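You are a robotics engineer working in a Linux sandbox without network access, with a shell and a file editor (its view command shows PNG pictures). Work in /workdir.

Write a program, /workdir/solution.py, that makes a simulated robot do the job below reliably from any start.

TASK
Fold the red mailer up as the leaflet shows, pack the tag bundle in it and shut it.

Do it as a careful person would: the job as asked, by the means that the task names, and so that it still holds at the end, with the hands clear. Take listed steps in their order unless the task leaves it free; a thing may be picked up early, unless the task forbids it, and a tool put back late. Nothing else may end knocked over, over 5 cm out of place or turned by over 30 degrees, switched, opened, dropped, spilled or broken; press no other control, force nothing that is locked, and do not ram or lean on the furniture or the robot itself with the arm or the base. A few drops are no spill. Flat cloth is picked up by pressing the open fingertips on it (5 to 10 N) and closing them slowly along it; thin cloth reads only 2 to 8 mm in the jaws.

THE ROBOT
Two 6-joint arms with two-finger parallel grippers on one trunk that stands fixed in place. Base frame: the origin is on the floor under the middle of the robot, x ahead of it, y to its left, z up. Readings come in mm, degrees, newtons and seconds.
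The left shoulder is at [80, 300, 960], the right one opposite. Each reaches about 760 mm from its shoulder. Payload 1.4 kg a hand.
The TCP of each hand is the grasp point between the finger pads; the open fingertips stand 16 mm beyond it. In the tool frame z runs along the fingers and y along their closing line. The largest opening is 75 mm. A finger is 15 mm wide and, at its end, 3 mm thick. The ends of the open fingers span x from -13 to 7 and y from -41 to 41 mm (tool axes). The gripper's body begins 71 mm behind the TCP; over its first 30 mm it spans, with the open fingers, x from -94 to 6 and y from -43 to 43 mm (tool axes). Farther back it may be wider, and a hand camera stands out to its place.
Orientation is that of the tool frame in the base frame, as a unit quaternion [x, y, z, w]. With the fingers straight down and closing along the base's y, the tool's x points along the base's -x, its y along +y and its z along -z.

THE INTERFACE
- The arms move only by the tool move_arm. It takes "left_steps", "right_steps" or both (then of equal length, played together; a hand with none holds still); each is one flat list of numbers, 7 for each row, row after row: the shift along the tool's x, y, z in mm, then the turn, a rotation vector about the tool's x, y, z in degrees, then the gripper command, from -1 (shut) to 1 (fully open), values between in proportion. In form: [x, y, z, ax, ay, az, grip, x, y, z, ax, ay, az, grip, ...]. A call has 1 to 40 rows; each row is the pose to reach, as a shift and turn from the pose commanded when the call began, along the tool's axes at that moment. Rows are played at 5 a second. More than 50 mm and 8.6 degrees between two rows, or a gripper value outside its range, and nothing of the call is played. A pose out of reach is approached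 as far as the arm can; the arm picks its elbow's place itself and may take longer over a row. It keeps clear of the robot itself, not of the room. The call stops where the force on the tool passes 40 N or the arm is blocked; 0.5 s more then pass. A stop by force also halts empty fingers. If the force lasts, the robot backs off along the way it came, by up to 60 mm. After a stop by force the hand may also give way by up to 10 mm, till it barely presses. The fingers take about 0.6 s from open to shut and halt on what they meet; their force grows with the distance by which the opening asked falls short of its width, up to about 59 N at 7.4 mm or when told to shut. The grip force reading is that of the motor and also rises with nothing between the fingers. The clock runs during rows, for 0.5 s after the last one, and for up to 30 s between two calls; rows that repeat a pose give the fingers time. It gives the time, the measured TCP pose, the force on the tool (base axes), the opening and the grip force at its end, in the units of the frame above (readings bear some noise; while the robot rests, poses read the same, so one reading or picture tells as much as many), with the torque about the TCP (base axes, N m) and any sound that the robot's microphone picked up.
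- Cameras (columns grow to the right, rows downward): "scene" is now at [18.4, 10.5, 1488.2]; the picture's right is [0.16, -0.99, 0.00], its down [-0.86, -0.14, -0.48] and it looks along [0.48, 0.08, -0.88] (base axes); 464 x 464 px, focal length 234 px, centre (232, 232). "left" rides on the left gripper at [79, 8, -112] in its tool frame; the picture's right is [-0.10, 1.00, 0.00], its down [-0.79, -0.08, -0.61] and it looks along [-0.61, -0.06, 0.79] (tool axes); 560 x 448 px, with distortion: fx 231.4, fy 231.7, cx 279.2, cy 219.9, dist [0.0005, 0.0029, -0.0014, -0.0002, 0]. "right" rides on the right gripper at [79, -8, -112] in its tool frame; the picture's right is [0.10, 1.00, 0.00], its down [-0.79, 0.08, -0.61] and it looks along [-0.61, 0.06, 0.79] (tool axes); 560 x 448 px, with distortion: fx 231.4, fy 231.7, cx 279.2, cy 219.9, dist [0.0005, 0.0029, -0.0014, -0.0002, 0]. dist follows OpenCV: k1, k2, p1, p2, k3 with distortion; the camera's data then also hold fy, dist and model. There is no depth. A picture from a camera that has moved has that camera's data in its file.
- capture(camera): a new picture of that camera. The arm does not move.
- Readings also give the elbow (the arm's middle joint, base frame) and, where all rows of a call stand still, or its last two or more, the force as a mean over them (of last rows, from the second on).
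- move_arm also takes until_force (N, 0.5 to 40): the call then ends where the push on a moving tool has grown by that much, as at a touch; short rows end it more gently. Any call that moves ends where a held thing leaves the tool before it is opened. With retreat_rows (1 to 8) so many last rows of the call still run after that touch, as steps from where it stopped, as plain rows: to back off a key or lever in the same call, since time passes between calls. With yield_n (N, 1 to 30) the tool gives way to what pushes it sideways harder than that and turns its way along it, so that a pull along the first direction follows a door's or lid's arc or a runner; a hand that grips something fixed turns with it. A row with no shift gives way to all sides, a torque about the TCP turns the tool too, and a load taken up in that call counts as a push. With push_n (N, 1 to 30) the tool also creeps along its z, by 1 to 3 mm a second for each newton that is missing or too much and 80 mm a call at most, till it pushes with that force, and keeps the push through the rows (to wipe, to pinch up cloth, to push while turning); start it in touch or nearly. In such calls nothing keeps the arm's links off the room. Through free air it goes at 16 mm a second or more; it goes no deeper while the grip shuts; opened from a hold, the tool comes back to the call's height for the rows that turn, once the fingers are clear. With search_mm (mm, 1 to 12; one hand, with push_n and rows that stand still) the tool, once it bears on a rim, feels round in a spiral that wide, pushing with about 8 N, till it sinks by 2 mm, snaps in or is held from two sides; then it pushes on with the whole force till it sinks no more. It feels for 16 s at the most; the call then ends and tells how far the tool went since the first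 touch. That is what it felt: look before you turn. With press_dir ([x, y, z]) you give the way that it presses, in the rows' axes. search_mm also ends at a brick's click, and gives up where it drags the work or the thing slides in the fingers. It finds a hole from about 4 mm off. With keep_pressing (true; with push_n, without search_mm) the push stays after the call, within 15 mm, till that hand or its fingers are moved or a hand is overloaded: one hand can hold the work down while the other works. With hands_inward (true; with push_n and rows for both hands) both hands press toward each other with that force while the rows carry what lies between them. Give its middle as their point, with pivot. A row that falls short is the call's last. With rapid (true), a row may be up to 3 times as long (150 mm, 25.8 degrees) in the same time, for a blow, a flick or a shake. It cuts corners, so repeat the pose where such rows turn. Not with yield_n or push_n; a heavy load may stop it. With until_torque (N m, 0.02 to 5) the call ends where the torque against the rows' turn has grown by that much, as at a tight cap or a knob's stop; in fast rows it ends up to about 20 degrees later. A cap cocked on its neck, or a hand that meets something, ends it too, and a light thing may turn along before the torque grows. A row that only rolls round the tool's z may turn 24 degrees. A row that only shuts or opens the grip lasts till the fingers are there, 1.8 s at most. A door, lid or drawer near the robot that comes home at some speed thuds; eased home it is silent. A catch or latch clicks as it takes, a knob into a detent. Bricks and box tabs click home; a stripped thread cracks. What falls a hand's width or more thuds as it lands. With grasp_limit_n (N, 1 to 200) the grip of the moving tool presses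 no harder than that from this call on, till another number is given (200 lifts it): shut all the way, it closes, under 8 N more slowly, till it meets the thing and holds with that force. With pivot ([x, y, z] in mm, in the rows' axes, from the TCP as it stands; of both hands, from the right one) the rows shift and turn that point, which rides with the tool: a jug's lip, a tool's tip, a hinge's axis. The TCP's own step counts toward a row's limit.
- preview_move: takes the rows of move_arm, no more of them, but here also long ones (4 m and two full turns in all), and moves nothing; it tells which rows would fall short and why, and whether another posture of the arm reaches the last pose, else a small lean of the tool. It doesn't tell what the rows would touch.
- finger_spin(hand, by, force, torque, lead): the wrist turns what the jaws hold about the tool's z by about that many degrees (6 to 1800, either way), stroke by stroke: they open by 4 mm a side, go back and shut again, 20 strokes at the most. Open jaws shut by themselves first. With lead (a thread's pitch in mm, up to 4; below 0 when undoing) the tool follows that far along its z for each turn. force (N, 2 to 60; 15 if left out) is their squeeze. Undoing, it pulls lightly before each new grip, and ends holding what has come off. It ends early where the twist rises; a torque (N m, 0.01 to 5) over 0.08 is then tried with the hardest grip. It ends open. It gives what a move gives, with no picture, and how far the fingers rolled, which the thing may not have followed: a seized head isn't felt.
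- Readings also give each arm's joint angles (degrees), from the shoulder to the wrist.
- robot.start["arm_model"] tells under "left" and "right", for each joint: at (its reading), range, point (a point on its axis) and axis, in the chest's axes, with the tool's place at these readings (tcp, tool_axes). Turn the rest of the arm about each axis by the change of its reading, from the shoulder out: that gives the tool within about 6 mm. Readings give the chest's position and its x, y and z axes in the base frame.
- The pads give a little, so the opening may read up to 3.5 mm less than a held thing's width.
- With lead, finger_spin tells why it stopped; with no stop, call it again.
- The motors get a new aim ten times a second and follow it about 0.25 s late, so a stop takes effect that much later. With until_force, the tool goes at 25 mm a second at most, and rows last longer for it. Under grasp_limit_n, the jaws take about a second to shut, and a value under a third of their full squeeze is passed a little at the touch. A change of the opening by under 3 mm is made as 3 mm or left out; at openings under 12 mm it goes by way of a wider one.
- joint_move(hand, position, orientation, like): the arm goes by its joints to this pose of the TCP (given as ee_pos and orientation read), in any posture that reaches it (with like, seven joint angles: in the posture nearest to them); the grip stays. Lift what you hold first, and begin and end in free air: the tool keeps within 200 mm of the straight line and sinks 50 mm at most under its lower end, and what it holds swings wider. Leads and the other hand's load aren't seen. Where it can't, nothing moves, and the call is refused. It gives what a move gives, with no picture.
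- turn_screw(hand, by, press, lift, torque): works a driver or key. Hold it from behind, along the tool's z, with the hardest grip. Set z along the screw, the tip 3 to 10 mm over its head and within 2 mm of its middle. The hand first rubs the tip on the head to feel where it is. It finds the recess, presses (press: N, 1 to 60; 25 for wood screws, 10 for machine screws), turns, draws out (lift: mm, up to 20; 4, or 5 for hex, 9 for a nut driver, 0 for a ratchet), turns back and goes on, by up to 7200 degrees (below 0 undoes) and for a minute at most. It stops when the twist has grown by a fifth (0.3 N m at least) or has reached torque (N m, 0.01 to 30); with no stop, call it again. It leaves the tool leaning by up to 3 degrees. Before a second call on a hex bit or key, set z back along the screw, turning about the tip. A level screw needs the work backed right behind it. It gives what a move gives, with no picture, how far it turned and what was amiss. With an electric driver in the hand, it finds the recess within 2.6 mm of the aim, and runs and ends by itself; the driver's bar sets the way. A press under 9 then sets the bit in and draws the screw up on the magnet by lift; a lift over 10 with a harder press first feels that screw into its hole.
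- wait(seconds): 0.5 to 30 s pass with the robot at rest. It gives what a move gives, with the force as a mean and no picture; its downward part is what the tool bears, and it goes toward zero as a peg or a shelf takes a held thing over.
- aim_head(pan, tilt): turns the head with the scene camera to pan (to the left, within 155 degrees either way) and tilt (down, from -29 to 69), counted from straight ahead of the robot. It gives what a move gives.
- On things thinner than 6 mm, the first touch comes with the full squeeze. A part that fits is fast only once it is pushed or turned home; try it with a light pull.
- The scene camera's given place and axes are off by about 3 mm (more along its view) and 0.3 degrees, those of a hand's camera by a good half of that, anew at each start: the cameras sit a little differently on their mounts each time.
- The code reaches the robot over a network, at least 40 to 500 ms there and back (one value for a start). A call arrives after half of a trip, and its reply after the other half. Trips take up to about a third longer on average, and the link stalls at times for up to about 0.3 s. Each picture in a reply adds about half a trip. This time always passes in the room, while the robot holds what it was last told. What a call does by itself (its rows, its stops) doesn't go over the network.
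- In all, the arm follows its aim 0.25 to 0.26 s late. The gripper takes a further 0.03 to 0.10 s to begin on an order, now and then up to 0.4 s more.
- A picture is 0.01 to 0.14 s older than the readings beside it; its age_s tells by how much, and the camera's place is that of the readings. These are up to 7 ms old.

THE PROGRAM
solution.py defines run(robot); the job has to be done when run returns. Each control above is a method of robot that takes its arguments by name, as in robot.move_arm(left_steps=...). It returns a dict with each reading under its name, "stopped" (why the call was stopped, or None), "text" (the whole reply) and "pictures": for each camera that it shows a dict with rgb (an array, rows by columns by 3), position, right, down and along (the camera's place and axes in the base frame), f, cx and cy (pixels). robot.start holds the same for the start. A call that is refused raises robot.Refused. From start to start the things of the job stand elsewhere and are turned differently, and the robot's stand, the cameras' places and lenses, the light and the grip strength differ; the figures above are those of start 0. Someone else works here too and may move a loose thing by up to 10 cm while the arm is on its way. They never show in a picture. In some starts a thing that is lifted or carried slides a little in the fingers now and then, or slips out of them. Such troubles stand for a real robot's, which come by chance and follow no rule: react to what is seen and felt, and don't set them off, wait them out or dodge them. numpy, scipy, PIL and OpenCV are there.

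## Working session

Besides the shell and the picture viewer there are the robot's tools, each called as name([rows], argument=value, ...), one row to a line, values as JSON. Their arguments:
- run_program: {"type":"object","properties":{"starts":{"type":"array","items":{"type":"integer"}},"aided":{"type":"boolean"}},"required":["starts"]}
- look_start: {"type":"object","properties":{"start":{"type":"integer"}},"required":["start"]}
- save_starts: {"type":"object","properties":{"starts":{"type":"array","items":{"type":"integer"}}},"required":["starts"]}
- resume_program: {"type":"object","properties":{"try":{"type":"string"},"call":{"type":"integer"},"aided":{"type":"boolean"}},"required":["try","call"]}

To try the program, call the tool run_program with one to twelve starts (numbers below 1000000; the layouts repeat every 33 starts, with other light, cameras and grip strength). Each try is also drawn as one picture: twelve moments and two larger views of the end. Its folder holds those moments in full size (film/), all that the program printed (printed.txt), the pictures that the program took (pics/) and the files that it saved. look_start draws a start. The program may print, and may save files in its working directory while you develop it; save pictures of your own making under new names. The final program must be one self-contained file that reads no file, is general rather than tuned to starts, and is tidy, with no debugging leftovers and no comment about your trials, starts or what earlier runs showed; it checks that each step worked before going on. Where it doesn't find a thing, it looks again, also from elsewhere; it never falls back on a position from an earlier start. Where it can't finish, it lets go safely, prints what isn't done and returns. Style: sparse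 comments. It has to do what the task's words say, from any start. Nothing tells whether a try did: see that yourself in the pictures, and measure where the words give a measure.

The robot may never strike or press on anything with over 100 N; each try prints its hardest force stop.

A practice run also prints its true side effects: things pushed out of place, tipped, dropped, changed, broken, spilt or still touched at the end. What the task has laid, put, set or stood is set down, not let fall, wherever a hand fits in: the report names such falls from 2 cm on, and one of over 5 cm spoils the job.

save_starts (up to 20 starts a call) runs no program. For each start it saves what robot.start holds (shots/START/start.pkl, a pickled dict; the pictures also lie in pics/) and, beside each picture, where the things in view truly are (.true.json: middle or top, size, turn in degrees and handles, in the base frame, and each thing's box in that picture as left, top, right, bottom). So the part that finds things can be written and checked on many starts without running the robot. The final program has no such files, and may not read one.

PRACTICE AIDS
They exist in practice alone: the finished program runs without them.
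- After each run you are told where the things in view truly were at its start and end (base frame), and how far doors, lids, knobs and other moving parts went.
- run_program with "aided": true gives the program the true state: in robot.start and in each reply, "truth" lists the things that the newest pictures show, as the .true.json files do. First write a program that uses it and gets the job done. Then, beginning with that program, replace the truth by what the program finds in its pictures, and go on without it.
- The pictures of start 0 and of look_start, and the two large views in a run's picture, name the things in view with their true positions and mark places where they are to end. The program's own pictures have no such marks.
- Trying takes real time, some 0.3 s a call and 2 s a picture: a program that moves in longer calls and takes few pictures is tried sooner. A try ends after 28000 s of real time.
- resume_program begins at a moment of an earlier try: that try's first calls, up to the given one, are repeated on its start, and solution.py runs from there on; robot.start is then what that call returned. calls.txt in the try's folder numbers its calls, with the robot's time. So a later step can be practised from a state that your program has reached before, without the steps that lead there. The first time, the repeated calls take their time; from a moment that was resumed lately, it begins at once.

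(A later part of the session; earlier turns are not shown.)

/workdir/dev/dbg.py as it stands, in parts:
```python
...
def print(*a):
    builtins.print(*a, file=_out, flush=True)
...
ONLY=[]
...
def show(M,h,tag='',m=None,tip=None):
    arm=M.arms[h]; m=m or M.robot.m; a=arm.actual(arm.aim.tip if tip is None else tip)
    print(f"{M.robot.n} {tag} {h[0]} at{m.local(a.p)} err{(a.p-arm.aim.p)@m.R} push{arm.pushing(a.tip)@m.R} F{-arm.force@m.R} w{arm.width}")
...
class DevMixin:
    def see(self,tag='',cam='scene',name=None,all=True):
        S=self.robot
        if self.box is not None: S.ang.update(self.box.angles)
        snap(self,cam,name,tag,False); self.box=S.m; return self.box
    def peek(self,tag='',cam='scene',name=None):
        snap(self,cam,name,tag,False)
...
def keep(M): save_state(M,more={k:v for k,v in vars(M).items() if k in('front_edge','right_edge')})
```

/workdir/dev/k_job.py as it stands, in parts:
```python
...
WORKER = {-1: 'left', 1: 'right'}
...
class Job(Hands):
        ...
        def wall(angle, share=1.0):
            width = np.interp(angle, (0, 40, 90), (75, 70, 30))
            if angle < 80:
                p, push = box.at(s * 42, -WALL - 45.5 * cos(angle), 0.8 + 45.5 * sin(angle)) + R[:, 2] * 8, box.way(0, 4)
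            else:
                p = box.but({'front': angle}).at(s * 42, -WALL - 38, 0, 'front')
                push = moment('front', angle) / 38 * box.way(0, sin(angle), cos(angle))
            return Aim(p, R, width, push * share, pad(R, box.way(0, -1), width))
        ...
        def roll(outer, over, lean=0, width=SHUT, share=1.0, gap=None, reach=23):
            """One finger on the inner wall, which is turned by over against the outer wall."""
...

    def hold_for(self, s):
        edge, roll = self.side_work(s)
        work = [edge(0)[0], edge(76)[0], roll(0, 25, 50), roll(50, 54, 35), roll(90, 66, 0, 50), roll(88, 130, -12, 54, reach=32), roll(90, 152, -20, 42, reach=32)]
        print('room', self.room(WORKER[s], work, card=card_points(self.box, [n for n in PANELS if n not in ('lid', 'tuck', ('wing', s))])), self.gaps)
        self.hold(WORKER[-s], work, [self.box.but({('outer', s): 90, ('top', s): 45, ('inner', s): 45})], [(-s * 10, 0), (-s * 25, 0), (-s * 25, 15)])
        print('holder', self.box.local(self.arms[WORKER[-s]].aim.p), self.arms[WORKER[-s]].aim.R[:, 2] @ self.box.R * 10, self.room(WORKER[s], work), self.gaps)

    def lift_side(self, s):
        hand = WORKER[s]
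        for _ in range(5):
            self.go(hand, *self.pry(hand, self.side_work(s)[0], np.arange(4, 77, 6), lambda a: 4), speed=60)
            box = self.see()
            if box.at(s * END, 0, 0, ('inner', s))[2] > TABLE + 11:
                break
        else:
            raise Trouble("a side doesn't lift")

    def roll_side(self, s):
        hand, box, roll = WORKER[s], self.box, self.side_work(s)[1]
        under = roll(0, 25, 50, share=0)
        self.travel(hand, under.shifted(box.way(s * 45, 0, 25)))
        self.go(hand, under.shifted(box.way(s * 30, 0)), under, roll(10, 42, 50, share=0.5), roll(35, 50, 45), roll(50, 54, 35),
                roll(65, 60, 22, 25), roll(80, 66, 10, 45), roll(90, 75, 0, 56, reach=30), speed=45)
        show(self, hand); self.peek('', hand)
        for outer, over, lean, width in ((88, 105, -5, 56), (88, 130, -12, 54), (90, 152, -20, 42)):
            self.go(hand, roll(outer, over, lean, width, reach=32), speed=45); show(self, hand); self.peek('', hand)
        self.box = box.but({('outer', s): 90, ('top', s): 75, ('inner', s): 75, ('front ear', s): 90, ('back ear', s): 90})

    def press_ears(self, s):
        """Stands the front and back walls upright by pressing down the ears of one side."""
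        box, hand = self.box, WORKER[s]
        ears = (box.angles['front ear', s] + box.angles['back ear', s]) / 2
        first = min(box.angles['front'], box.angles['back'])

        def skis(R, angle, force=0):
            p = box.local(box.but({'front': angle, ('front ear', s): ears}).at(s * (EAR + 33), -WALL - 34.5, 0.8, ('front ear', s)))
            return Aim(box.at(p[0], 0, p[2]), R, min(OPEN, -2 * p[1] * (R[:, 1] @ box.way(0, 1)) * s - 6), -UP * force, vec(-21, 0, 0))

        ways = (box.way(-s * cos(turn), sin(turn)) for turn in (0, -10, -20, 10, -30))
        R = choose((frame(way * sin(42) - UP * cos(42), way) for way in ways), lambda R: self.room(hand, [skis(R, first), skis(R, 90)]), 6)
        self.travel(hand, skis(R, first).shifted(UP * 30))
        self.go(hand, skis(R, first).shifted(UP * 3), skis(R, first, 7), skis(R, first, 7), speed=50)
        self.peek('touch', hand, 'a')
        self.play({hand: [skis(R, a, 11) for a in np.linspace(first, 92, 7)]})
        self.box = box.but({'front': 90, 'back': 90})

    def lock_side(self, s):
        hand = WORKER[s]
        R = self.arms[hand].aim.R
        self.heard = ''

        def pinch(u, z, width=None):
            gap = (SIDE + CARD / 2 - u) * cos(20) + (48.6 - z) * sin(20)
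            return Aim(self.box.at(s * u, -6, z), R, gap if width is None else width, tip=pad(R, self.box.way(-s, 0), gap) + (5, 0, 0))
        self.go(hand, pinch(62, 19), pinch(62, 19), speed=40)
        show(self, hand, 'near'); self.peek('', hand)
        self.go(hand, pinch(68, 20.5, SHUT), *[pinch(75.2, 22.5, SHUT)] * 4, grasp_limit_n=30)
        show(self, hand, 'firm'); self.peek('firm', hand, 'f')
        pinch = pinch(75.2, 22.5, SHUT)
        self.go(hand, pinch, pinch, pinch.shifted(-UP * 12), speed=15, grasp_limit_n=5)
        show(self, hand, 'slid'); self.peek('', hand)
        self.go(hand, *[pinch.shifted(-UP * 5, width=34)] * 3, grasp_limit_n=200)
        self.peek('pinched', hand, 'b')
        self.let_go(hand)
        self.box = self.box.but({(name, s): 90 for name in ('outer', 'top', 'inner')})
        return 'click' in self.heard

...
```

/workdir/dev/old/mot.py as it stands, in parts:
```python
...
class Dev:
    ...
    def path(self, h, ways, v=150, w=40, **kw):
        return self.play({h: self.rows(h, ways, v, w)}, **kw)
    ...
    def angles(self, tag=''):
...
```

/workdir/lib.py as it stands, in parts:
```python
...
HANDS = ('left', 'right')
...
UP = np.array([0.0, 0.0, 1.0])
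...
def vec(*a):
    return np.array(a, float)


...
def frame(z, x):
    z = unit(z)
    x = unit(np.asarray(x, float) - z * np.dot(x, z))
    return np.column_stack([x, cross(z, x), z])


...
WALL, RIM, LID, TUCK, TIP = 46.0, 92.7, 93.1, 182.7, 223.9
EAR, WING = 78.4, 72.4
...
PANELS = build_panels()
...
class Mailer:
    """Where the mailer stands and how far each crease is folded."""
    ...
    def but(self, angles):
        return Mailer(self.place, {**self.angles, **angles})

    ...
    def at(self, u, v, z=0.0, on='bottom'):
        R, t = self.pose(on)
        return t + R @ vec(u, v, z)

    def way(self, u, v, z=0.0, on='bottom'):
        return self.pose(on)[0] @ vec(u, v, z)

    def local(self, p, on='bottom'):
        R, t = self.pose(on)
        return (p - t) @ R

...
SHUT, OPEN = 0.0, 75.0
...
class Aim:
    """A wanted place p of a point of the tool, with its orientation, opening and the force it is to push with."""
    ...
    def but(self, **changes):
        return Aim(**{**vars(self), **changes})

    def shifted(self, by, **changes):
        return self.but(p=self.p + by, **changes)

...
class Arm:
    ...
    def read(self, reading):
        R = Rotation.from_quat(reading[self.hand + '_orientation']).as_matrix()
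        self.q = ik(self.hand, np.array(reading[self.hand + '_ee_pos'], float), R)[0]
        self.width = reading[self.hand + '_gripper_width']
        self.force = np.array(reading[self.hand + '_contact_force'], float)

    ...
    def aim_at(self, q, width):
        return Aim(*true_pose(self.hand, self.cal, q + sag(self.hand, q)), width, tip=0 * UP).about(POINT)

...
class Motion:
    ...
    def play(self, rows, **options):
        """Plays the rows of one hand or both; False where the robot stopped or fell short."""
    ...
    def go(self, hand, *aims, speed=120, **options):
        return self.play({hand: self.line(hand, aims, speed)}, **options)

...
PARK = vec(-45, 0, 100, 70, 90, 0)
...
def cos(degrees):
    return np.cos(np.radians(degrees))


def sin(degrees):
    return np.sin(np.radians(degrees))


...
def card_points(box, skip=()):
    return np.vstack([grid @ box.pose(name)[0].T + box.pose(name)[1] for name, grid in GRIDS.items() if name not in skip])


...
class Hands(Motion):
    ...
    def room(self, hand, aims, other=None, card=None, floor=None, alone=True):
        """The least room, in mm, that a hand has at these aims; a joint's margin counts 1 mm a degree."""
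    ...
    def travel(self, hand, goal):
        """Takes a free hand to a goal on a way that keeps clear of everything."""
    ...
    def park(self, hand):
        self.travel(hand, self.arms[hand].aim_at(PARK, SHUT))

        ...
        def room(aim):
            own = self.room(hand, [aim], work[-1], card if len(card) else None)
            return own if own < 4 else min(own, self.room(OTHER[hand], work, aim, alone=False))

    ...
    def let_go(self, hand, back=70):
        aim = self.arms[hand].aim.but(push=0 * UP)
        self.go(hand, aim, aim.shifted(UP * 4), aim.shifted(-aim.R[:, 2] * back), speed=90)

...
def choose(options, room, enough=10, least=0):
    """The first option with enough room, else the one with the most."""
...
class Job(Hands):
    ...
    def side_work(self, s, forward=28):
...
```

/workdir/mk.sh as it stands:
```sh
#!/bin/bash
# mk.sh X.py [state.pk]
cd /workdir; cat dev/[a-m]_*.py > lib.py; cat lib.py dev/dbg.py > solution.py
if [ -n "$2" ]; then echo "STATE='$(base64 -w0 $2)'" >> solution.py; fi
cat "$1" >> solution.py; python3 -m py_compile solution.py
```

resume_program(try="047_start11", call=191, aided=true)

```text
start 11: the program ran to its end; ended at 368 s after 1 calls; force stops 0; side effects: none; picture: runs/054_start11/film.png
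truly, at the start (base frame, mm): red mailer middle [410.0, -9.0, 741.0], turned -77.0 degrees; tag bundle middle [531.0, -178.0, 751.0], turned 91.0 degrees; red mailer inside top [414.0, -8.0, 742.0], turned -77.0 degrees; red mailer left front ear middle [323.0, 72.0, 741.0], turned to -0.0 degrees (shut 90.0, open 0.0); red mailer left wall top middle [382.0, 118.0, 741.0], turned to -0.0 degrees (shut 90.0, open 0.0); red mailer left outer wall middle [388.0, 93.0, 741.0], turned to -0.0 degrees (shut 90.0, open 0.0); red mailer left inner wall middle [376.0, 143.0, 741.0], turned to 0.0 degrees (shut 90.0, open 0.0); red mailer front wall middle [343.0, -24.0, 741.0], turned to 0.0 degrees (shut 90.0, open 0.0); red mailer left back ear middle [455.0, 101.0, 741.0], turned to 0.0 degrees (shut 90.0, open 0.0); red mailer back wall middle [478.0, 6.0, 741.0], turned to -0.0 degrees (shut 90.0, open 0.0); red mailer left lid wing middle [527.0, 109.0, 741.0], turned to 0.0 degrees (shut 90.0, open 0.0); red mailer right front ear middle [365.0, -119.0, 741.0], turned to -0.0 degrees (shut 90.0, open 0.0); red mailer lid middle [545.0, 21.0, 741.0], turned to -0.0 degrees (shut 90.0, open 0.0); red mailer right outer wall middle [433.0, -111.0, 741.0], turned to -0.0 degrees (shut 90.0, open 0.0); red mailer right back ear middle [498.0, -90.0, 741.0], turned to 0.0 degrees (shut 90.0, open 0.0); red mailer right wall top middle [439.0, -136.0, 741.0], turned to -0.0 degrees (shut 90.0, open 0.0)
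truly, at the end (base frame, mm): red mailer middle [412.0, 102.0, 741.0], turned -90.0 degrees; tag bundle middle [558.0, -178.0, 751.0], turned 108.0 degrees; red mailer inside top [416.0, 102.0, 742.0], turned -90.0 degrees; red mailer right wall top middle [412.0, 23.0, 788.0], turned to 86.6 degrees (shut 90.0, open 0.0); red mailer right front ear middle [385.0, 24.0, 763.0], turned to 89.3 degrees (shut 90.0, open 0.0); red mailer left lid wing middle [474.0, 192.0, 832.0], turned to 0.1 degrees (shut 90.0, open 0.0); red mailer right inner wall middle [412.0, 26.0, 765.0], turned to 92.4 degrees (shut 90.0, open 0.0); red mailer right outer wall middle [412.0, 21.0, 765.0], turned to 89.4 degrees (shut 90.0, open 0.0); red mailer right back ear middle [439.0, 24.0, 764.0], turned to 89.3 degrees (shut 90.0, open 0.0); red mailer left front ear middle [384.0, 182.0, 763.0], turned to 85.4 degrees (shut 90.0, open 0.0); red mailer left back ear middle [439.0, 183.0, 764.0], turned to 84.2 degrees (shut 90.0, open 0.0); red mailer right lid wing middle [475.0, 13.0, 832.0], turned to 0.1 degrees (shut 90.0, open 0.0); red mailer left outer wall middle [411.0, 207.0, 741.0], turned to 1.0 degrees (shut 90.0, open 0.0); red mailer left wall top middle [411.0, 233.0, 742.0], turned to -0.0 degrees (shut 90.0, open 0.0); red mailer left inner wall middle [411.0, 258.0, 742.0], turned to -0.0 degrees (shut 90.0, open 0.0); red mailer front wall middle [365.0, 102.0, 764.0], turned to 89.0 degrees (shut 90.0, open 0.0)
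truly, parts that move: red mailer left front ear turns from 90 (shut) to 0 (open) degrees: -0 at the start, -0 to 85.4 on the way, 85.4 at the end; red mailer left wall top turns from 90 (shut) to 0 (open) degrees: -0 at the start, -0 to -0 on the way, -0 at the end; red mailer left outer wall turns from 90 (shut) to 0 (open) degrees: -0 at the start, -0 to 1 on the way, 1 at the end; red mailer left inner wall turns from 90 (shut) to 0 (open) degrees: 0 at the start, 0 to 0 on the way, -0 at the end; red mailer front wall turns from 90 (shut) to 0 (open) degrees: 0 at the start, 0 to 89 on the way, 89 at the end; red mailer left back ear turns from 90 (shut) to 0 (open) degrees: 0 at the start, 0 to 84.2 on the way, 84.2 at the end; red mailer back wall turns from 90 (shut) to 0 (open) degrees: -0 at the start, -0 to -0 on the way, -0 at the end; red mailer left lid wing turns from 90 (shut) to 0 (open) degrees: 0 at the start, 0 to 0.1 on the way, 0.1 at the end
```

```bash
cd /workdir && ./o | cut -c1-170; python3 sheet.py last '0*' -c 3 -s 0.9
```

```text
runs/054_start11
      [411.6 102.3 -89.8]  Lo=1 Lfe=85 Lbe=84
room -12.446324628680927 [ 33.  -12.4  13.7  11.8  64.5 122.1  20.8  15.8 178.6]
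Traceback (most recent call last):
  File "solution.py", line 1121, in run
    main(M,S)
    ~~~~^^^^^
  File "solution.py", line 1129, in main
    M.hold_for(-1); M.lift_side(-1); keep(M); M.roll_side(-1); keep(M); print(M.lock_side(-1)); M.let_go('right'); M.park('left'); M.see(); keep(M)
    ~~~~~~~~~~^^^^
  File "solution.py", line 916, in hold_for
    self.hold(WORKER[-s], work, [self.box.but({('outer', s): 90, ('top', s): 45, ('inner', s): 45})], [(-s * 10, 0), (-s * 25, 0), (-s * 25, 15)])
    ~~~~~~~~~^^^^^^^^^^^^^^^^^^^^^^^^^^^^^^^^^^^^^^^^^^^^^^^^^^^^^^^^^^^^^^^^^^^^^^^^^^^^^^^^^^^^^^^^^^^^^^^^^^^^^^^^^^^^^^^^^^^^^^^^^^^^^^^^^^^^^
  File "solution.py", line 673, in hold
    aim = choose(options(), room)
  File "solution.py", line 739, in choose
    raise Trouble('no room for the hands')
<run_path>.Trouble: no room for the hands

[ 14.3  19.   -1.1 -13.5 199.  198.3  24.4 -17.7  81.9]Traceback (most recent call last):
  File "/workdir/sheet.py", line 25, in <module>
    while len(ims)%c: ims.append(ims[0]*0)
          ~~~~~~~~^~
ZeroDivisionError: integer modulo by zero
```

```bash
cd /workdir && python3 - <<'E'
s=open('dev/k_job.py').read()
s=s.replace("roll(90, 66, 0, 50), roll(88, 130, -12, 54, reach=32), roll(90, 152, -20, 42, reach=32)]","roll(90, 66, 0, 50)]")
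s=s.replace("""        print('room', self.room(WORKER[s], work, card=card_points(self.box, [n for n in PANELS if n not in ('lid', 'tuck', ('wing', s))])), self.gaps)
""","")
s=s.replace("""\n        print('holder', self.box.local(self.arms[WORKER[-s]].aim.p), self.arms[WORKER[-s]].aim.R[:, 2] @ self.box.R * 10, self.room(WORKER[s], work), self.gaps)""","")
s=s.replace("""    def lock_side(self, s):""","""    def press_wall(self, s):
        box, hand = self.box, WORKER[s]

        def skis(R):
            return Aim(box.at(s * 77, -5, 48.6), R, 45, tip=vec(-21, 0, 0))

        ways = (box.way(-s * cos(turn), sin(turn)) for turn in (0, -10, -20, 10, -30))
        R = choose((frame(way * sin(42) - UP * cos(42), way) for way in ways), lambda R: self.room(hand, [skis(R)]), 6)
        self.travel(hand, skis(R).shifted(UP * 30))
        self.go(hand, skis(R).shifted(UP * 3), skis(R).but(push=-UP * 7), skis(R).but(push=-UP * 14), speed=50)

    def lock_side(self, s):""")
open('dev/k_job.py','w').write(s)
E
cat > dev/x1.py <<'E'
def main(M,S):
    ONLY[:]='Lo Lt Li Lfe Lbe'.split()
    M.box=M.box.but({'back':88}); M.see()
    M.let_go('right'); M.press_wall(1); M.see(); keep(M); M.roll_side(-1); keep(M); print(M.lock_side(-1)); M.let_go('right'); M.park('left'); M.see(); keep(M)
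E
./mk.sh dev/x1.py runs/053_start11/state9.pk
```

```text
(no output)
```

resume_program(try="053_start11", call=200, aided=true)

```text
start 11: the program ran to its end; ended at 422 s after 26 calls; force stops 0; side effects: none; picture: runs/055_start11/film.png
truly, at the start (base frame, mm): red mailer middle [410.0, -9.0, 741.0], turned -77.0 degrees; tag bundle middle [531.0, -178.0, 751.0], turned 91.0 degrees; red mailer inside top [414.0, -8.0, 742.0], turned -77.0 degrees; red mailer left front ear middle [323.0, 72.0, 741.0], turned to -0.0 degrees (shut 90.0, open 0.0); red mailer left wall top middle [382.0, 118.0, 741.0], turned to -0.0 degrees (shut 90.0, open 0.0); red mailer left outer wall middle [388.0, 93.0, 741.0], turned to -0.0 degrees (shut 90.0, open 0.0); red mailer left inner wall middle [376.0, 143.0, 741.0], turned to 0.0 degrees (shut 90.0, open 0.0); red mailer front wall middle [343.0, -24.0, 741.0], turned to 0.0 degrees (shut 90.0, open 0.0); red mailer left back ear middle [455.0, 101.0, 741.0], turned to 0.0 degrees (shut 90.0, open 0.0); red mailer back wall middle [478.0, 6.0, 741.0], turned to -0.0 degrees (shut 90.0, open 0.0); red mailer left lid wing middle [527.0, 109.0, 741.0], turned to 0.0 degrees (shut 90.0, open 0.0); red mailer right front ear middle [365.0, -119.0, 741.0], turned to -0.0 degrees (shut 90.0, open 0.0); red mailer lid middle [545.0, 21.0, 741.0], turned to -0.0 degrees (shut 90.0, open 0.0); red mailer right outer wall middle [433.0, -111.0, 741.0], turned to -0.0 degrees (shut 90.0, open 0.0); red mailer right back ear middle [498.0, -90.0, 741.0], turned to 0.0 degrees (shut 90.0, open 0.0); red mailer right wall top middle [439.0, -136.0, 741.0], turned to -0.0 degrees (shut 90.0, open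 0.0)
truly, at the end (base frame, mm): red mailer middle [413.0, 101.0, 741.0], turned -90.0 degrees; tag bundle middle [558.0, -178.0, 751.0], turned 108.0 degrees; red mailer inside top [417.0, 101.0, 742.0], turned -90.0 degrees; red mailer right lid wing middle [473.0, 12.0, 832.0], turned to -0.8 degrees (shut 90.0, open 0.0); red mailer right wall top middle [412.0, 22.0, 788.0], turned to 96.5 degrees (shut 90.0, open 0.0); red mailer right outer wall middle [412.0, 20.0, 765.0], turned to 89.4 degrees (shut 90.0, open 0.0); red mailer right inner wall middle [412.0, 25.0, 765.0], turned to 82.6 degrees (shut 90.0, open 0.0); red mailer lid middle [473.0, 101.0, 831.0], turned to -16.2 degrees (shut 90.0, open 0.0); red mailer tuck flap middle [491.0, 101.0, 893.0], turned to 1.1 degrees (shut 90.0, open 0.0); red mailer back wall middle [459.0, 101.0, 765.0], turned to 89.1 degrees (shut 90.0, open 0.0); red mailer front wall middle [366.0, 101.0, 764.0], turned to 89.4 degrees (shut 90.0, open 0.0); red mailer left wall top middle [413.0, 180.0, 788.0], turned to 87.0 degrees (shut 90.0, open 0.0); red mailer left inner wall middle [413.0, 177.0, 765.0], turned to 92.1 degrees (shut 90.0, open 0.0); red mailer left lid wing middle [473.0, 190.0, 832.0], turned to 0.1 degrees (shut 90.0, open 0.0); red mailer left back ear middle [440.0, 180.0, 763.0], turned to 89.4 degrees (shut 90.0, open 0.0); red mailer left outer wall middle [413.0, 182.0, 765.0], turned to 89.4 degrees (shut 90.0, open 0.0)
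truly, parts that move: red mailer left front ear turns from 90 (shut) to 0 (open) degrees: -0 at the start, -0 to 90 on the way, 89.4 at the end; red mailer left wall top turns from 90 (shut) to 0 (open) degrees: -0 at the start, -0 to 103.6 on the way, 87 at the end; red mailer left outer wall turns from 90 (shut) to 0 (open) degrees: -0 at the start, -0 to 90.5 on the way, 89.4 at the end; red mailer left inner wall turns from 90 (shut) to 0 (open) degrees: 0 at the start, 0 to 110.4 on the way, 92.1 at the end; red mailer front wall turns from 90 (shut) to 0 (open) degrees: 0 at the start, 0 to 89.4 on the way, 89.4 at the end; red mailer left back ear turns from 90 (shut) to 0 (open) degrees: 0 at the start, 0 to 90 on the way, 89.4 at the end; red mailer back wall turns from 90 (shut) to 0 (open) degrees: -0 at the start, -0 to 89.1 on the way, 89.1 at the end; red mailer left lid wing turns from 90 (shut) to 0 (open) degrees: 0 at the start, 0 to 0.1 on the way, 0.1 at the end
```

```bash
cd /workdir && ./o | cut -c1-170; python3 sheet.py last '0*' -c 3 -s 0.9
```

```text
runs/055_start11
      [411.7 102.3 -89.7]  Lt=19 Li=4 Lfe=85 Lbe=84
      [412.  102.3 -90. ]  Lt=19 Li=4 Lfe=85 Lbe=84
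STATE 5
7  l at[-50.2  -6.8  61. ] err[-0.7 -0.9  0.9] push[ 2.8  1.8 -7.1] F[ 3.1  3.8 -0.6] w55.8
      [411.9 101.9 -90. ]  Lo=90 Lt=56 Li=15 Lfe=90 Lbe=90
9  l at[-46.9  -7.   45.1] err[ 0.8 -1.1  0.8] push[ 1.2  1.7 -7.2] F[ 3.7  4.4 -1.4] w55.8
      [411.9 101.9 -90. ]  Lo=90 Lt=85 Li=14 Lfe=90 Lbe=90
11  l at[-49.5  -6.5  31.2] err[ 3.3 -0.5  0.4] push[-0.3  1.3 -5.5] F[ 1.4  3.9 -2.9] w55.8
      [411.9 101.9 -90. ]  Lo=90 Lt=104 Li=20 Lfe=90 Lbe=90
13  l at[-55.4  -6.9  20.4] err[ 5.4 -0.9 -0.6] push[-1.8  1.1 -6.8] F[ 1.2  2.4 -2.1] w41.8
      [411.9 101.9 -90. ]  Lo=90 Lt=104 Li=42 Lfe=90 Lbe=90
STATE 14
15 near l at[-61.9  -5.3  20.9] err[0.4 0.9 1.9] push[-1.1  1.6 -4.8] F[ 2.2  3.6 -2.5] w26.6
      [412.  101.9 -90.1]  Lo=90 Lt=103 Li=53 Lfe=90 Lbe=90
17 firm l at[-75.5  -4.5  24.6] err[0.6 2.4 2.1] push[-0.5  0.3 -4.1] F[-1.3 -1.3 -4.6] w12.2
     firm [412.  101.3 -90.7]  Lo=90 Lt=70 Li=110 Lfe=90 Lbe=90
   ! 19 ['heard: click']
19 slid l at[-77.2  -2.6  18.6] err[-1.1  4.5  8.1] push[ -2.3   5.2 -17.1] F[ -1.1   4.  -13.8] w15.1
      [412.1 101.3 -90.7]  Lo=90 Lt=88 Li=93 Lfe=90 Lbe=90
     pinched [412.  101.3 -90.7]  Lo=89 Lt=87 Li=92 Lfe=89 Lbe=89
True
      [412.6 101.3 -90.2]  Lt=87 Li=92 Lbe=89
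STATE 26
```

```bash
cd /workdir
cat > dev/x1.py <<'E'
def main(M,S):
    ONLY[:]='Ro Rt Ri Rfe Rbe front back'.split()
    M.see()
    M.roll_side(1); keep(M); print(M.lock_side(1)); M.let_go('left'); M.park('right'); M.see(); keep(M)
E
./mk.sh dev/x1.py runs/045_start11/state16.pk; python3 sheet.py 055 '0*' -c 2 -s 0.9
```

```text
(no output)
```

resume_program(try="045_start11", call=172, aided=true)

```text
start 11: the program ran to its end; ended at 372 s after 22 calls; force stops 0; side effects: none; picture: runs/056_start11/film.png
truly, at the start (base frame, mm): red mailer middle [410.0, -9.0, 741.0], turned -77.0 degrees; tag bundle middle [531.0, -178.0, 751.0], turned 91.0 degrees; red mailer inside top [414.0, -8.0, 742.0], turned -77.0 degrees; red mailer left front ear middle [323.0, 72.0, 741.0], turned to -0.0 degrees (shut 90.0, open 0.0); red mailer left wall top middle [382.0, 118.0, 741.0], turned to -0.0 degrees (shut 90.0, open 0.0); red mailer left outer wall middle [388.0, 93.0, 741.0], turned to -0.0 degrees (shut 90.0, open 0.0); red mailer left inner wall middle [376.0, 143.0, 741.0], turned to 0.0 degrees (shut 90.0, open 0.0); red mailer front wall middle [343.0, -24.0, 741.0], turned to 0.0 degrees (shut 90.0, open 0.0); red mailer left back ear middle [455.0, 101.0, 741.0], turned to 0.0 degrees (shut 90.0, open 0.0); red mailer back wall middle [478.0, 6.0, 741.0], turned to -0.0 degrees (shut 90.0, open 0.0); red mailer left lid wing middle [527.0, 109.0, 741.0], turned to 0.0 degrees (shut 90.0, open 0.0); red mailer right front ear middle [365.0, -119.0, 741.0], turned to -0.0 degrees (shut 90.0, open 0.0); red mailer lid middle [545.0, 21.0, 741.0], turned to -0.0 degrees (shut 90.0, open 0.0); red mailer right outer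 wall middle [433.0, -111.0, 741.0], turned to -0.0 degrees (shut 90.0, open 0.0); red mailer right back ear middle [498.0, -90.0, 741.0], turned to 0.0 degrees (shut 90.0, open 0.0); red mailer right wall top middle [439.0, -136.0, 741.0], turned to -0.0 degrees (shut 90.0, open 0.0)
truly, at the end (base frame, mm): red mailer middle [413.0, 92.0, 741.0], turned -88.0 degrees; tag bundle middle [558.0, -178.0, 751.0], turned 108.0 degrees; red mailer inside top [417.0, 93.0, 742.0], turned -88.0 degrees; red mailer left back ear middle [446.0, 174.0, 768.0], turned to 84.1 degrees (shut 90.0, open 0.0); red mailer left front ear middle [374.0, 171.0, 768.0], turned to 85.1 degrees (shut 90.0, open 0.0); red mailer left lid wing middle [499.0, 185.0, 823.0], turned to 0.1 degrees (shut 90.0, open 0.0); red mailer left wall top middle [408.0, 223.0, 742.0], turned to 0.0 degrees (shut 90.0, open 0.0); red mailer left outer wall middle [409.0, 197.0, 741.0], turned to 0.8 degrees (shut 90.0, open 0.0); red mailer left inner wall middle [407.0, 248.0, 742.0], turned to -0.0 degrees (shut 90.0, open 0.0); red mailer lid middle [502.0, 96.0, 821.0], turned to -14.6 degrees (shut 90.0, open 0.0); red mailer back wall middle [467.0, 94.0, 763.0], turned to 69.1 degrees (shut 90.0, open 0.0); red mailer front wall middle [358.0, 91.0, 762.0], turned to 67.9 degrees (shut 90.0, open 0.0); red mailer tuck flap middle [539.0, 97.0, 875.0], turned to 1.1 degrees (shut 90.0, open 0.0); red mailer right inner wall middle [416.0, 5.0, 790.0], turned to 58.4 degrees (shut 90.0, open 0.0); red mailer right lid wing middle [505.0, 6.0, 823.0], turned to 0.1 degrees (shut 90.0, open 0.0); red mailer right outer wall middle [416.0, -3.0, 760.0], turned to 51.7 degrees (shut 90.0, open 0.0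)
truly, parts that move: red mailer left front ear turns from 90 (shut) to 0 (open) degrees: -0 at the start, -0 to 90.4 on the way, 85.1 at the end; red mailer left wall top turns from 90 (shut) to 0 (open) degrees: -0 at the start, -0 to -0 on the way, 0 at the end; red mailer left outer wall turns from 90 (shut) to 0 (open) degrees: -0 at the start, -0 to 1 on the way, 0.8 at the end; red mailer left inner wall turns from 90 (shut) to 0 (open) degrees: 0 at the start, 0 to 0 on the way, -0 at the end; red mailer front wall turns from 90 (shut) to 0 (open) degrees: 0 at the start, 0 to 89.1 on the way, 67.9 at the end; red mailer left back ear turns from 90 (shut) to 0 (open) degrees: 0 at the start, 0 to 88.4 on the way, 84.1 at the end; red mailer back wall turns from 90 (shut) to 0 (open) degrees: -0 at the start, -0 to 83.8 on the way, 69.1 at the end; red mailer left lid wing turns from 90 (shut) to 0 (open) degrees: 0 at the start, 0 to 0.1 on the way, 0.1 at the end
```

```bash
cd /workdir && ./o | cut -c1-170
```

```text
runs/056_start11
      [411.8 103.2 -90. ]  front=88 back=82 Rt=22 Ri=2
3  r at[50.9 -7.4 59.6] err[ 1.7 -1.3 -0.5] push[-1.2  0.1 -3.1] F[-6.4  5.2 -0.5] w56.2
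      [411.9 103.2 -90. ]  front=89 back=84 Ro=90 Rt=58 Ri=13 Rfe=90
5  r at[46.9 -8.1 43.7] err[-0.6 -2.1 -0.7] push[ 0.1  0.3 -3. ] F[-5.8  2.8 -1.4] w56.2
      [411.9 103.3 -90. ]  front=89 back=84 Ro=90 Rt=89 Ri=12 Rfe=90
7  r at[50.  -7.3 27.3] err[-2.7 -1.2 -3.5] push[ 0.9 -0.9  0.5] F[ 2.7 -2.2 -1.4] w53.3
      [411.9 103.3 -90. ]  front=89 back=84 Ro=90 Rt=95 Ri=37 Rfe=90
9  r at[54.6 -9.6 18.2] err[-6.  -3.6 -2.9] push[ 3.6  0.6 -5. ] F[-5.7  3.6 -0.9] w42.5
      [411.9 103.2 -90. ]  front=89 back=84 Ro=90 Rt=95 Ri=51 Rfe=90
STATE 10
   ! 11 ['right hand out of reach, approached as far as the arm can: row 1 (row 1: the arm would meet the other arm; short by 5.0 mm and 1.0 degrees)']
11 near r at[74.9 -4.2 25.2] err[0. 0. 0.] push[0. 0. 0.] F[ 4.9 -3.4  0.5] w28.4
      [411.9 103.2 -90. ]  front=89 back=84 Ro=90 Rt=95 Ri=62 Rfe=89
   ! 13 ['right hand out of reach, approached as far as the arm can: row 2 (row 2: the arm would meet the other arm; short by 4.0 mm and 2.0 degrees)']
13 firm r at[79.5 -5.3 28.6] err[0. 0. 0.] push[0. 0. 0.] F[-6.5  4.  -4.4] w12.2
     firm [411.9 104.1 -89.7] tilt 1 z 742.0 front=89 back=84 Ro=90 Rt=67 Ri=113 Rfe=90
   ! 15 ['right hand out of reach, approached as far as the arm can: row 5 (row 5: the arm would meet the other arm; short by 3.0 mm and 0.0 degrees)']
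15 slid r at[81.5 -3.9 25.6] err[0. 0. 0.] push[0. 0. 0.] F[-0.6  1.  -6.7] w13.7
      [412.2 103.8 -89.6]  front=89 back=84 Ro=90 Rt=74 Ri=106 Rfe=90
   ! 17 ['right hand out of reach, approached as far as the arm can: row 2 (row 2: the arm would meet the other arm; short by 3.0 mm and 1.0 degrees)']
     pinched [412.3 103.4 -89.4]  front=89 back=84 Ro=88 Rt=72 Ri=91 Rfe=89
   ! 19 ['right hand out of reach, approached as far as the arm can: row 3 (row 3: the arm would meet the other arm; short by 16.0 mm and 0.0 degrees)']
False
      [413.   92.4 -87.9]  front=68 back=69 Ri=58 Rfe=84
STATE 22
```

View /workdir/v/a.png

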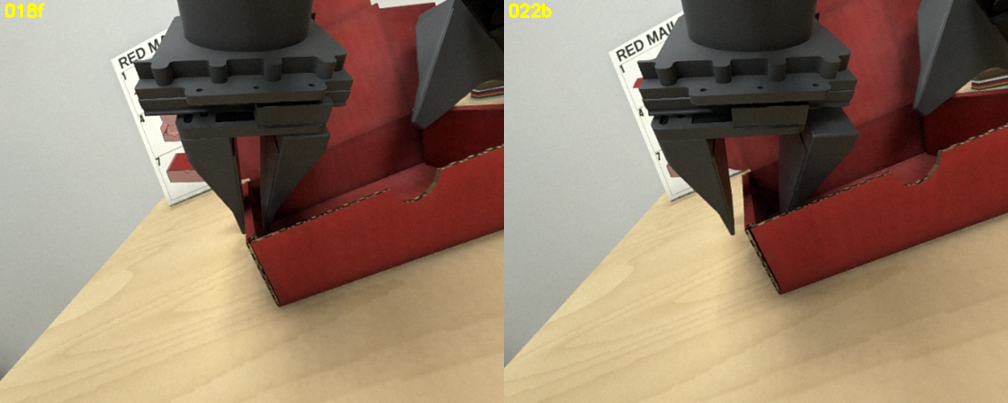

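```bash
cd /workdir && cat > dev/off.py <<'E'
import sys,pickle; sys.path.insert(0,'/workdir')
from lib import *
np.set_printoptions(precision=1, suppress=True, linewidth=200)
class Fake:
    def __init__(s): s.start=pickle.load(open('/workdir/shots/11/start.pkl','rb')); s.Refused=Exception
def make(place,ang,edge=268):
    M=Job(Fake()); M.box=Mailer(place,ang); M.front_edge=edge
    for h in HANDS: M.arms[h].aim=M.arms[h].aim_at(PARK,0)
    return M
UPW={'front':89,'back':89,'lid':-16,**{(e,s):88 for e in('front ear','back ear') for s in(-1,1)}}
BOXED={**UPW,**{(e,s):90 for e in('outer','top','inner') for s in(-1,1)}}
E
cat > /tmp/t.py <<'E'
exec(open('/workdir/dev/off.py').read())
for x,y in ((410,100),(410,60),(410,20),(440,60),(470,100),(470,60),(470,20)):
  for s in (1,-1):
    M=make((x,y,-90),UPW,x-55); box=M.box; roll=M.side_work(s)[1]; h=WORKER[-s]
    out=[]
    for lean in (-20,-14):
      work=[roll(90,75,0,56,reach=30),roll(90,152,lean,42,reach=32),roll(90,180,lean,12,reach=25)]
      res=[]
      for tilt in (42,50):
       for turn in (20,10,0,-10,-20,-30):
        way=box.way(s*cos(turn),sin(turn)); R=frame(way*sin(tilt)-UP*cos(tilt),way)
        a=Aim(box.at(-s*77,0,36),R,30,tip=vec(-21,0,0))
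        own=M.room(h,[a],work[0]); res.append((round(min(own,M.room(WORKER[s],work,a))),tilt,turn))
      out.append(sorted(res)[::-1][:3])
    print(x,y,s,out)
E
python3 /tmp/t.py
```

```text
410 100 1 [[(14, 50, 10), (14, 50, 0), (14, 50, -10)], [(21, 50, 0), (21, 50, -10), (21, 50, -20)]]
410 100 -1 [[(21, 50, -30), (19, 50, -20), (13, 42, -20)], [(32, 42, -30), (21, 50, -30), (19, 50, -20)]]
410 60 1 [[(17, 50, 0), (17, 50, -10), (16, 50, -20)], [(21, 50, 0), (21, 50, -10), (21, 50, -20)]]
410 60 -1 [[(21, 50, -20), (21, 50, -30), (11, 50, -10)], [(30, 42, -30), (25, 42, -20), (21, 50, -20)]]
410 20 1 [[(20, 50, -10), (19, 50, -20), (18, 50, -30)], [(21, 50, -10), (21, 50, -20), (21, 50, -30)]]
410 20 -1 [[(21, 50, -20), (21, 50, -30), (20, 50, -10)], [(25, 42, -20), (25, 42, -30), (21, 50, -20)]]
440 60 1 [[(19, 50, 0), (19, 50, -10), (18, 50, -20)], [(21, 50, 0), (21, 50, -10), (21, 50, -20)]]
440 60 -1 [[(21, 50, -20), (21, 50, -30), (13, 50, -10)], [(27, 42, -20), (25, 42, -30), (21, 50, -20)]]
470 100 1 [[(7, 50, 10), (7, 50, 0), (7, 50, -10)], [(17, 50, 0), (17, 50, -10), (17, 50, -20)]]
470 100 -1 [[(21, 50, -20), (18, 42, -20), (9, 42, -10)], [(22, 42, -20), (21, 50, -20), (9, 42, -10)]]
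470 60 1 [[(21, 50, 0), (21, 50, -10), (20, 50, -20)], [(22, 42, -10), (22, 42, -20), (21, 50, 0)]]
470 60 -1 [[(21, 50, -20), (15, 50, -10), (13, 42, -10)], [(27, 42, -20), (21, 50, -20), (15, 50, -10)]]
470 20 1 [[(21, 50, -10), (21, 50, -20), (15, 50, 0)], [(25, 42, -10), (25, 42, -20), (21, 50, -10)]]
470 20 -1 [[(21, 50, -10), (21, 50, -20), (8, 50, -30)], [(30, 42, -20), (21, 50, -10), (21, 50, -20)]]
```

```bash
cd /workdir && python3 - <<'E'
s=open('dev/k_job.py').read()
a=s.index("    def hold_for(self, s):"); b=s.index("    def lift_side(self, s):")
s=s[:a]+s[b:]
a=s.index("    def press_ears(self, s):"); b=s.index("    def lock_side(self, s):")
s=s[:a]+'''    def steady(self, s, force=17):
        """Lays the slopes of both fingers on a side: on its ears, which stands the walls upright, or on its finished wall."""
        box, hand = self.box, WORKER[s]
        ears = (box.angles['front ear', s] + box.angles['back ear', s]) / 2
        first = min(box.angles['front'], box.angles['back'])
        edge, roll = self.side_work(-s)
        work = [edge(76)[0], roll(90, 75, 0, 56, reach=30), roll(90, 152, -20, 42, reach=32), roll(90, 180, -20, 12, reach=25)]

        def skis(R, angle, force=0):
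            if box.angles['outer', s] > 80:
                return Aim(box.at(s * 77, 0, 48.6), R, 45, -UP * force, vec(-21, 0, 0))
            p = box.local(box.but({'front': angle, ('front ear', s): ears}).at(s * (EAR + 33), -WALL - 34.5, 0.8, ('front ear', s)))
            return Aim(box.at(p[0], 0, p[2]), R, min(OPEN, -2 * p[1] * (R[:, 1] @ box.way(0, 1)) * s - 6), -UP * force, vec(-21, 0, 0))

        def room(R):
            return min(self.room(hand, [skis(R, first), skis(R, 90)], work[0]), self.room(WORKER[-s], work, skis(R, 90), alone=False))

        ways = [box.way(-s * cos(turn), sin(turn)) for turn in (0, -10, -20, 10, -30)]
        R = choose((frame(way * sin(tilt) - UP * cos(tilt), way) for tilt in (44, 50) for way in ways), room, 14)
        print('steady', R[:, 2] @ box.R * 10, room(R))
        self.travel(hand, skis(R, first).shifted(UP * 30))
        self.go(hand, skis(R, first).shifted(UP * 3), skis(R, first, 7), skis(R, first, 7), speed=50)
        self.play({hand: [skis(R, a, 11) for a in np.arange(first, 93, 6)] + [skis(R, 92, force)]})
        self.box = box.but({'front': 90, 'back': 90})

'''+s[b:]
s=s.replace("""        show(self, hand); self.peek('', hand)
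        for outer, over, lean, width in ((88, 105, -5, 56), (88, 130, -12, 54), (90, 152, -20, 42)):
            self.go(hand, roll(outer, over, lean, width, reach=32), speed=45); show(self, hand); self.peek('', hand)
""","""        self.go(hand, *[roll(*x, reach=32) for x in ((88, 105, -5, 56), (88, 130, -12, 54), (90, 152, -20, 42))], speed=45)
        show(self, hand); self.peek('', hand)
""")
open('dev/k_job.py','w').write(s)
E
cat > dev/x1.py <<'E'
def main(M,S):
    M.see()
    for s in (1,-1):
        ONLY[:]=[('R' if s>0 else 'L')+x for x in 'o t i fe be'.split()]+['front','back']
        M.steady(-s); M.see('steady'); keep(M); M.lift_side(s); M.roll_side(s); print(M.lock_side(s)); M.let_go(WORKER[-s]); M.park(WORKER[-s]); M.park(WORKER[s]); M.see(); keep(M)
E
./mk.sh dev/x1.py runs/043_start11/state42.pk
```

```text
(no output)
```

resume_program(try="043_start11", call=156, aided=true)

```text
start 11: the program ran to its end; ended at 411 s after 53 calls; force stops 0; side effects: none; picture: runs/057_start11/film.png
truly, at the start (base frame, mm): red mailer middle [410.0, -9.0, 741.0], turned -77.0 degrees; tag bundle middle [531.0, -178.0, 751.0], turned 91.0 degrees; red mailer inside top [414.0, -8.0, 742.0], turned -77.0 degrees; red mailer left front ear middle [323.0, 72.0, 741.0], turned to -0.0 degrees (shut 90.0, open 0.0); red mailer left wall top middle [382.0, 118.0, 741.0], turned to -0.0 degrees (shut 90.0, open 0.0); red mailer left outer wall middle [388.0, 93.0, 741.0], turned to -0.0 degrees (shut 90.0, open 0.0); red mailer left inner wall middle [376.0, 143.0, 741.0], turned to 0.0 degrees (shut 90.0, open 0.0); red mailer front wall middle [343.0, -24.0, 741.0], turned to 0.0 degrees (shut 90.0, open 0.0); red mailer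 left back ear middle [455.0, 101.0, 741.0], turned to 0.0 degrees (shut 90.0, open 0.0); red mailer back wall middle [478.0, 6.0, 741.0], turned to -0.0 degrees (shut 90.0, open 0.0); red mailer left lid wing middle [527.0, 109.0, 741.0], turned to 0.0 degrees (shut 90.0, open 0.0); red mailer right front ear middle [365.0, -119.0, 741.0], turned to -0.0 degrees (shut 90.0, open 0.0); red mailer lid middle [545.0, 21.0, 741.0], turned to -0.0 degrees (shut 90.0, open 0.0); red mailer right outer wall middle [433.0, -111.0, 741.0], turned to -0.0 degrees (shut 90.0, open 0.0); red mailer right back ear middle [498.0, -90.0, 741.0], turned to 0.0 degrees (shut 90.0, open 0.0); red mailer right wall top middle [439.0, -136.0, 741.0], turned to -0.0 degrees (shut 90.0, open 0.0)
truly, at the end (base frame, mm): red mailer middle [414.0, 103.0, 741.0], turned -88.0 degrees; tag bundle middle [558.0, -178.0, 751.0], turned 108.0 degrees; red mailer inside top [418.0, 104.0, 742.0], turned -88.0 degrees; red mailer left lid wing middle [470.0, 195.0, 833.0], turned to 0.1 degrees (shut 90.0, open 0.0); red mailer left wall top middle [411.0, 182.0, 788.0], turned to 87.2 degrees (shut 90.0, open 0.0); red mailer left front ear middle [385.0, 181.0, 763.0], turned to 89.4 degrees (shut 90.0, open 0.0); red mailer left outer wall middle [411.0, 184.0, 765.0], turned to 89.4 degrees (shut 90.0, open 0.0); red mailer left inner wall middle [411.0, 179.0, 765.0], turned to 91.9 degrees (shut 90.0, open 0.0)
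truly, parts that move: red mailer left front ear turns from 90 (shut) to 0 (open) degrees: -0 at the start, -0 to 90 on the way, 89.4 at the end; red mailer left wall top turns from 90 (shut) to 0 (open) degrees: -0 at the start, -0 to 102.8 on the way, 87.2 at the end; red mailer left outer wall turns from 90 (shut) to 0 (open) degrees: -0 at the start, -0 to 90.5 on the way, 89.4 at the end; red mailer left inner wall turns from 90 (shut) to 0 (open) degrees: 0 at the start, 0 to 110.2 on the way, 91.9 at the end; red mailer front wall turns from 90 (shut) to 0 (open) degrees: 0 at the start, 0 to 91 on the way, 90.2 at the end; red mailer left back ear turns from 90 (shut) to 0 (open) degrees: 0 at the start, 0 to 90 on the way, 89.3 at the end; red mailer back wall turns from 90 (shut) to 0 (open) degrees: -0 at the start, -0 to 89.1 on the way, 89.1 at the end; red mailer left lid wing turns from 90 (shut) to 0 (open) degrees: 0 at the start, 0 to 0.1 on the way, 0.1 at the end
```

```bash
cd /workdir && ./o | cut -c1-170
```

```text
runs/057_start11
      [411.  103.4 -90. ]  Lfe=85 Lbe=84
steady [ 7.7  0.  -6.4] 20.517162672253107
     steady [411.  103.9 -89.9] tilt 1 z 742.0 front=88 back=86 Rt=6
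STATE 5
      [411.  104.1 -90. ]  front=91 back=89 Rt=15 Ri=2
13  r at[55.2 -8.  17.2] err[-5.1 -2.1 -3.9] push[ 1.9  0.2 -1.6] F[ 4.6 -2.4 -0.2] w41.8
      [411.1 103.8 -90. ]  front=91 back=89 Ro=90 Rt=103 Ri=45 Rfe=90
15 near r at[60.1 -8.9 19. ] err[-1.6 -2.8  0. ] push[ 1.5  1.4 -1.5] F[ 1.1 -0.7 -1. ] w28.8
      [411.1 103.8 -90. ]  front=91 back=89 Ro=90 Rt=103 Ri=51 Rfe=90
17 firm r at[73.8 -8.3 23.6] err[-1.  -1.6  1.1] push[ 1.6  0.6 -2.8] F[ 5.9 -4.3 -1.7] w12.6
     firm [411.5 103.6 -89.8]  front=91 back=89 Ro=90 Rt=73 Ri=107 Rfe=90
   ! 19 ['heard: click']
19 slid r at[76.5 -6.7 20.8] err[ 1.8  0.4 10.3] push[  2.1   2.6 -12.2] F[  4.2   0.9 -13. ] w14.8
      [411.8 103.5 -89.7]  front=91 back=89 Ro=90 Rt=88 Ri=92 Rfe=90
     pinched [411.8 103.5 -89.7]  front=91 back=89 Ro=89 Rt=88 Ri=92 Rfe=89
True
      [412.  103.2 -89.6]  
STATE 27
steady [-6.5 -2.4 -7.2] 18.8034861254052
     steady [413.2 103.3 -88.7]  front=90 back=88 Lo=1 Lfe=85 Lbe=84
STATE 31
      [413.  103.3 -88.6]  front=90 back=88 Lt=19 Li=4 Lfe=85 Lbe=84
39  l at[-55.2  -7.4  19.7] err[ 5.3 -1.4 -1.4] push[-1.3  0.6 -4.1] F[-2.  -1.8 -1.9] w43.6
      [413.  103.3 -88.6]  front=90 back=88 Lo=89 Lt=100 Li=45 Lfe=89 Lbe=89
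41 near l at[-60.1  -5.3  20.2] err[1.8 0.6 1.2] push[-0.9  1.2 -3.4] F[ 0.   0.6 -0.6] w28.8
      [413.  103.5 -88.6]  front=90 back=88 Lo=90 Lt=103 Li=50 Lfe=90 Lbe=90
43 firm l at[-76.   -4.7  24.4] err[-0.8  1.2  1.9] push[-0.1  0.7 -2.8] F[-1.3  1.5 -6.1] w12.2
     firm [413.  103.3 -88.6]  front=90 back=88 Lo=90 Lt=70 Li=110 Lfe=90 Lbe=90
   ! 45 ['heard: click']
45 slid l at[-77.2  -2.9  19.1] err[-2.1  3.   8.6] push[ -2.    6.2 -18.2] F[ -3.1   5.5 -16.7] w15.1
      [413.  103.4 -88.6]  front=90 back=88 Lo=90 Lt=88 Li=92 Lfe=90 Lbe=90
     pinched [412.9 103.4 -88.6]  front=90 back=89 Lo=89 Lt=87 Li=92 Lfe=89 Lbe=89
True
      [413.9 103.4 -87.9]  Lo=89 Lt=87 Li=92 Lfe=89 Lbe=89
STATE 53
```

```bash
cd /workdir
ls v/ | head -50; ls runs/057_start11/film
```

```text
a.png
all.png
b.png
l0.png
s0.png
00_316s.png
01_316s.png
02_316s.png
03_324s.png
04_335s.png
05_354s.png
06_364s.png
07_372s.png
08_382s.png
09_403s.png
10_410s.png
11_411s.png
```

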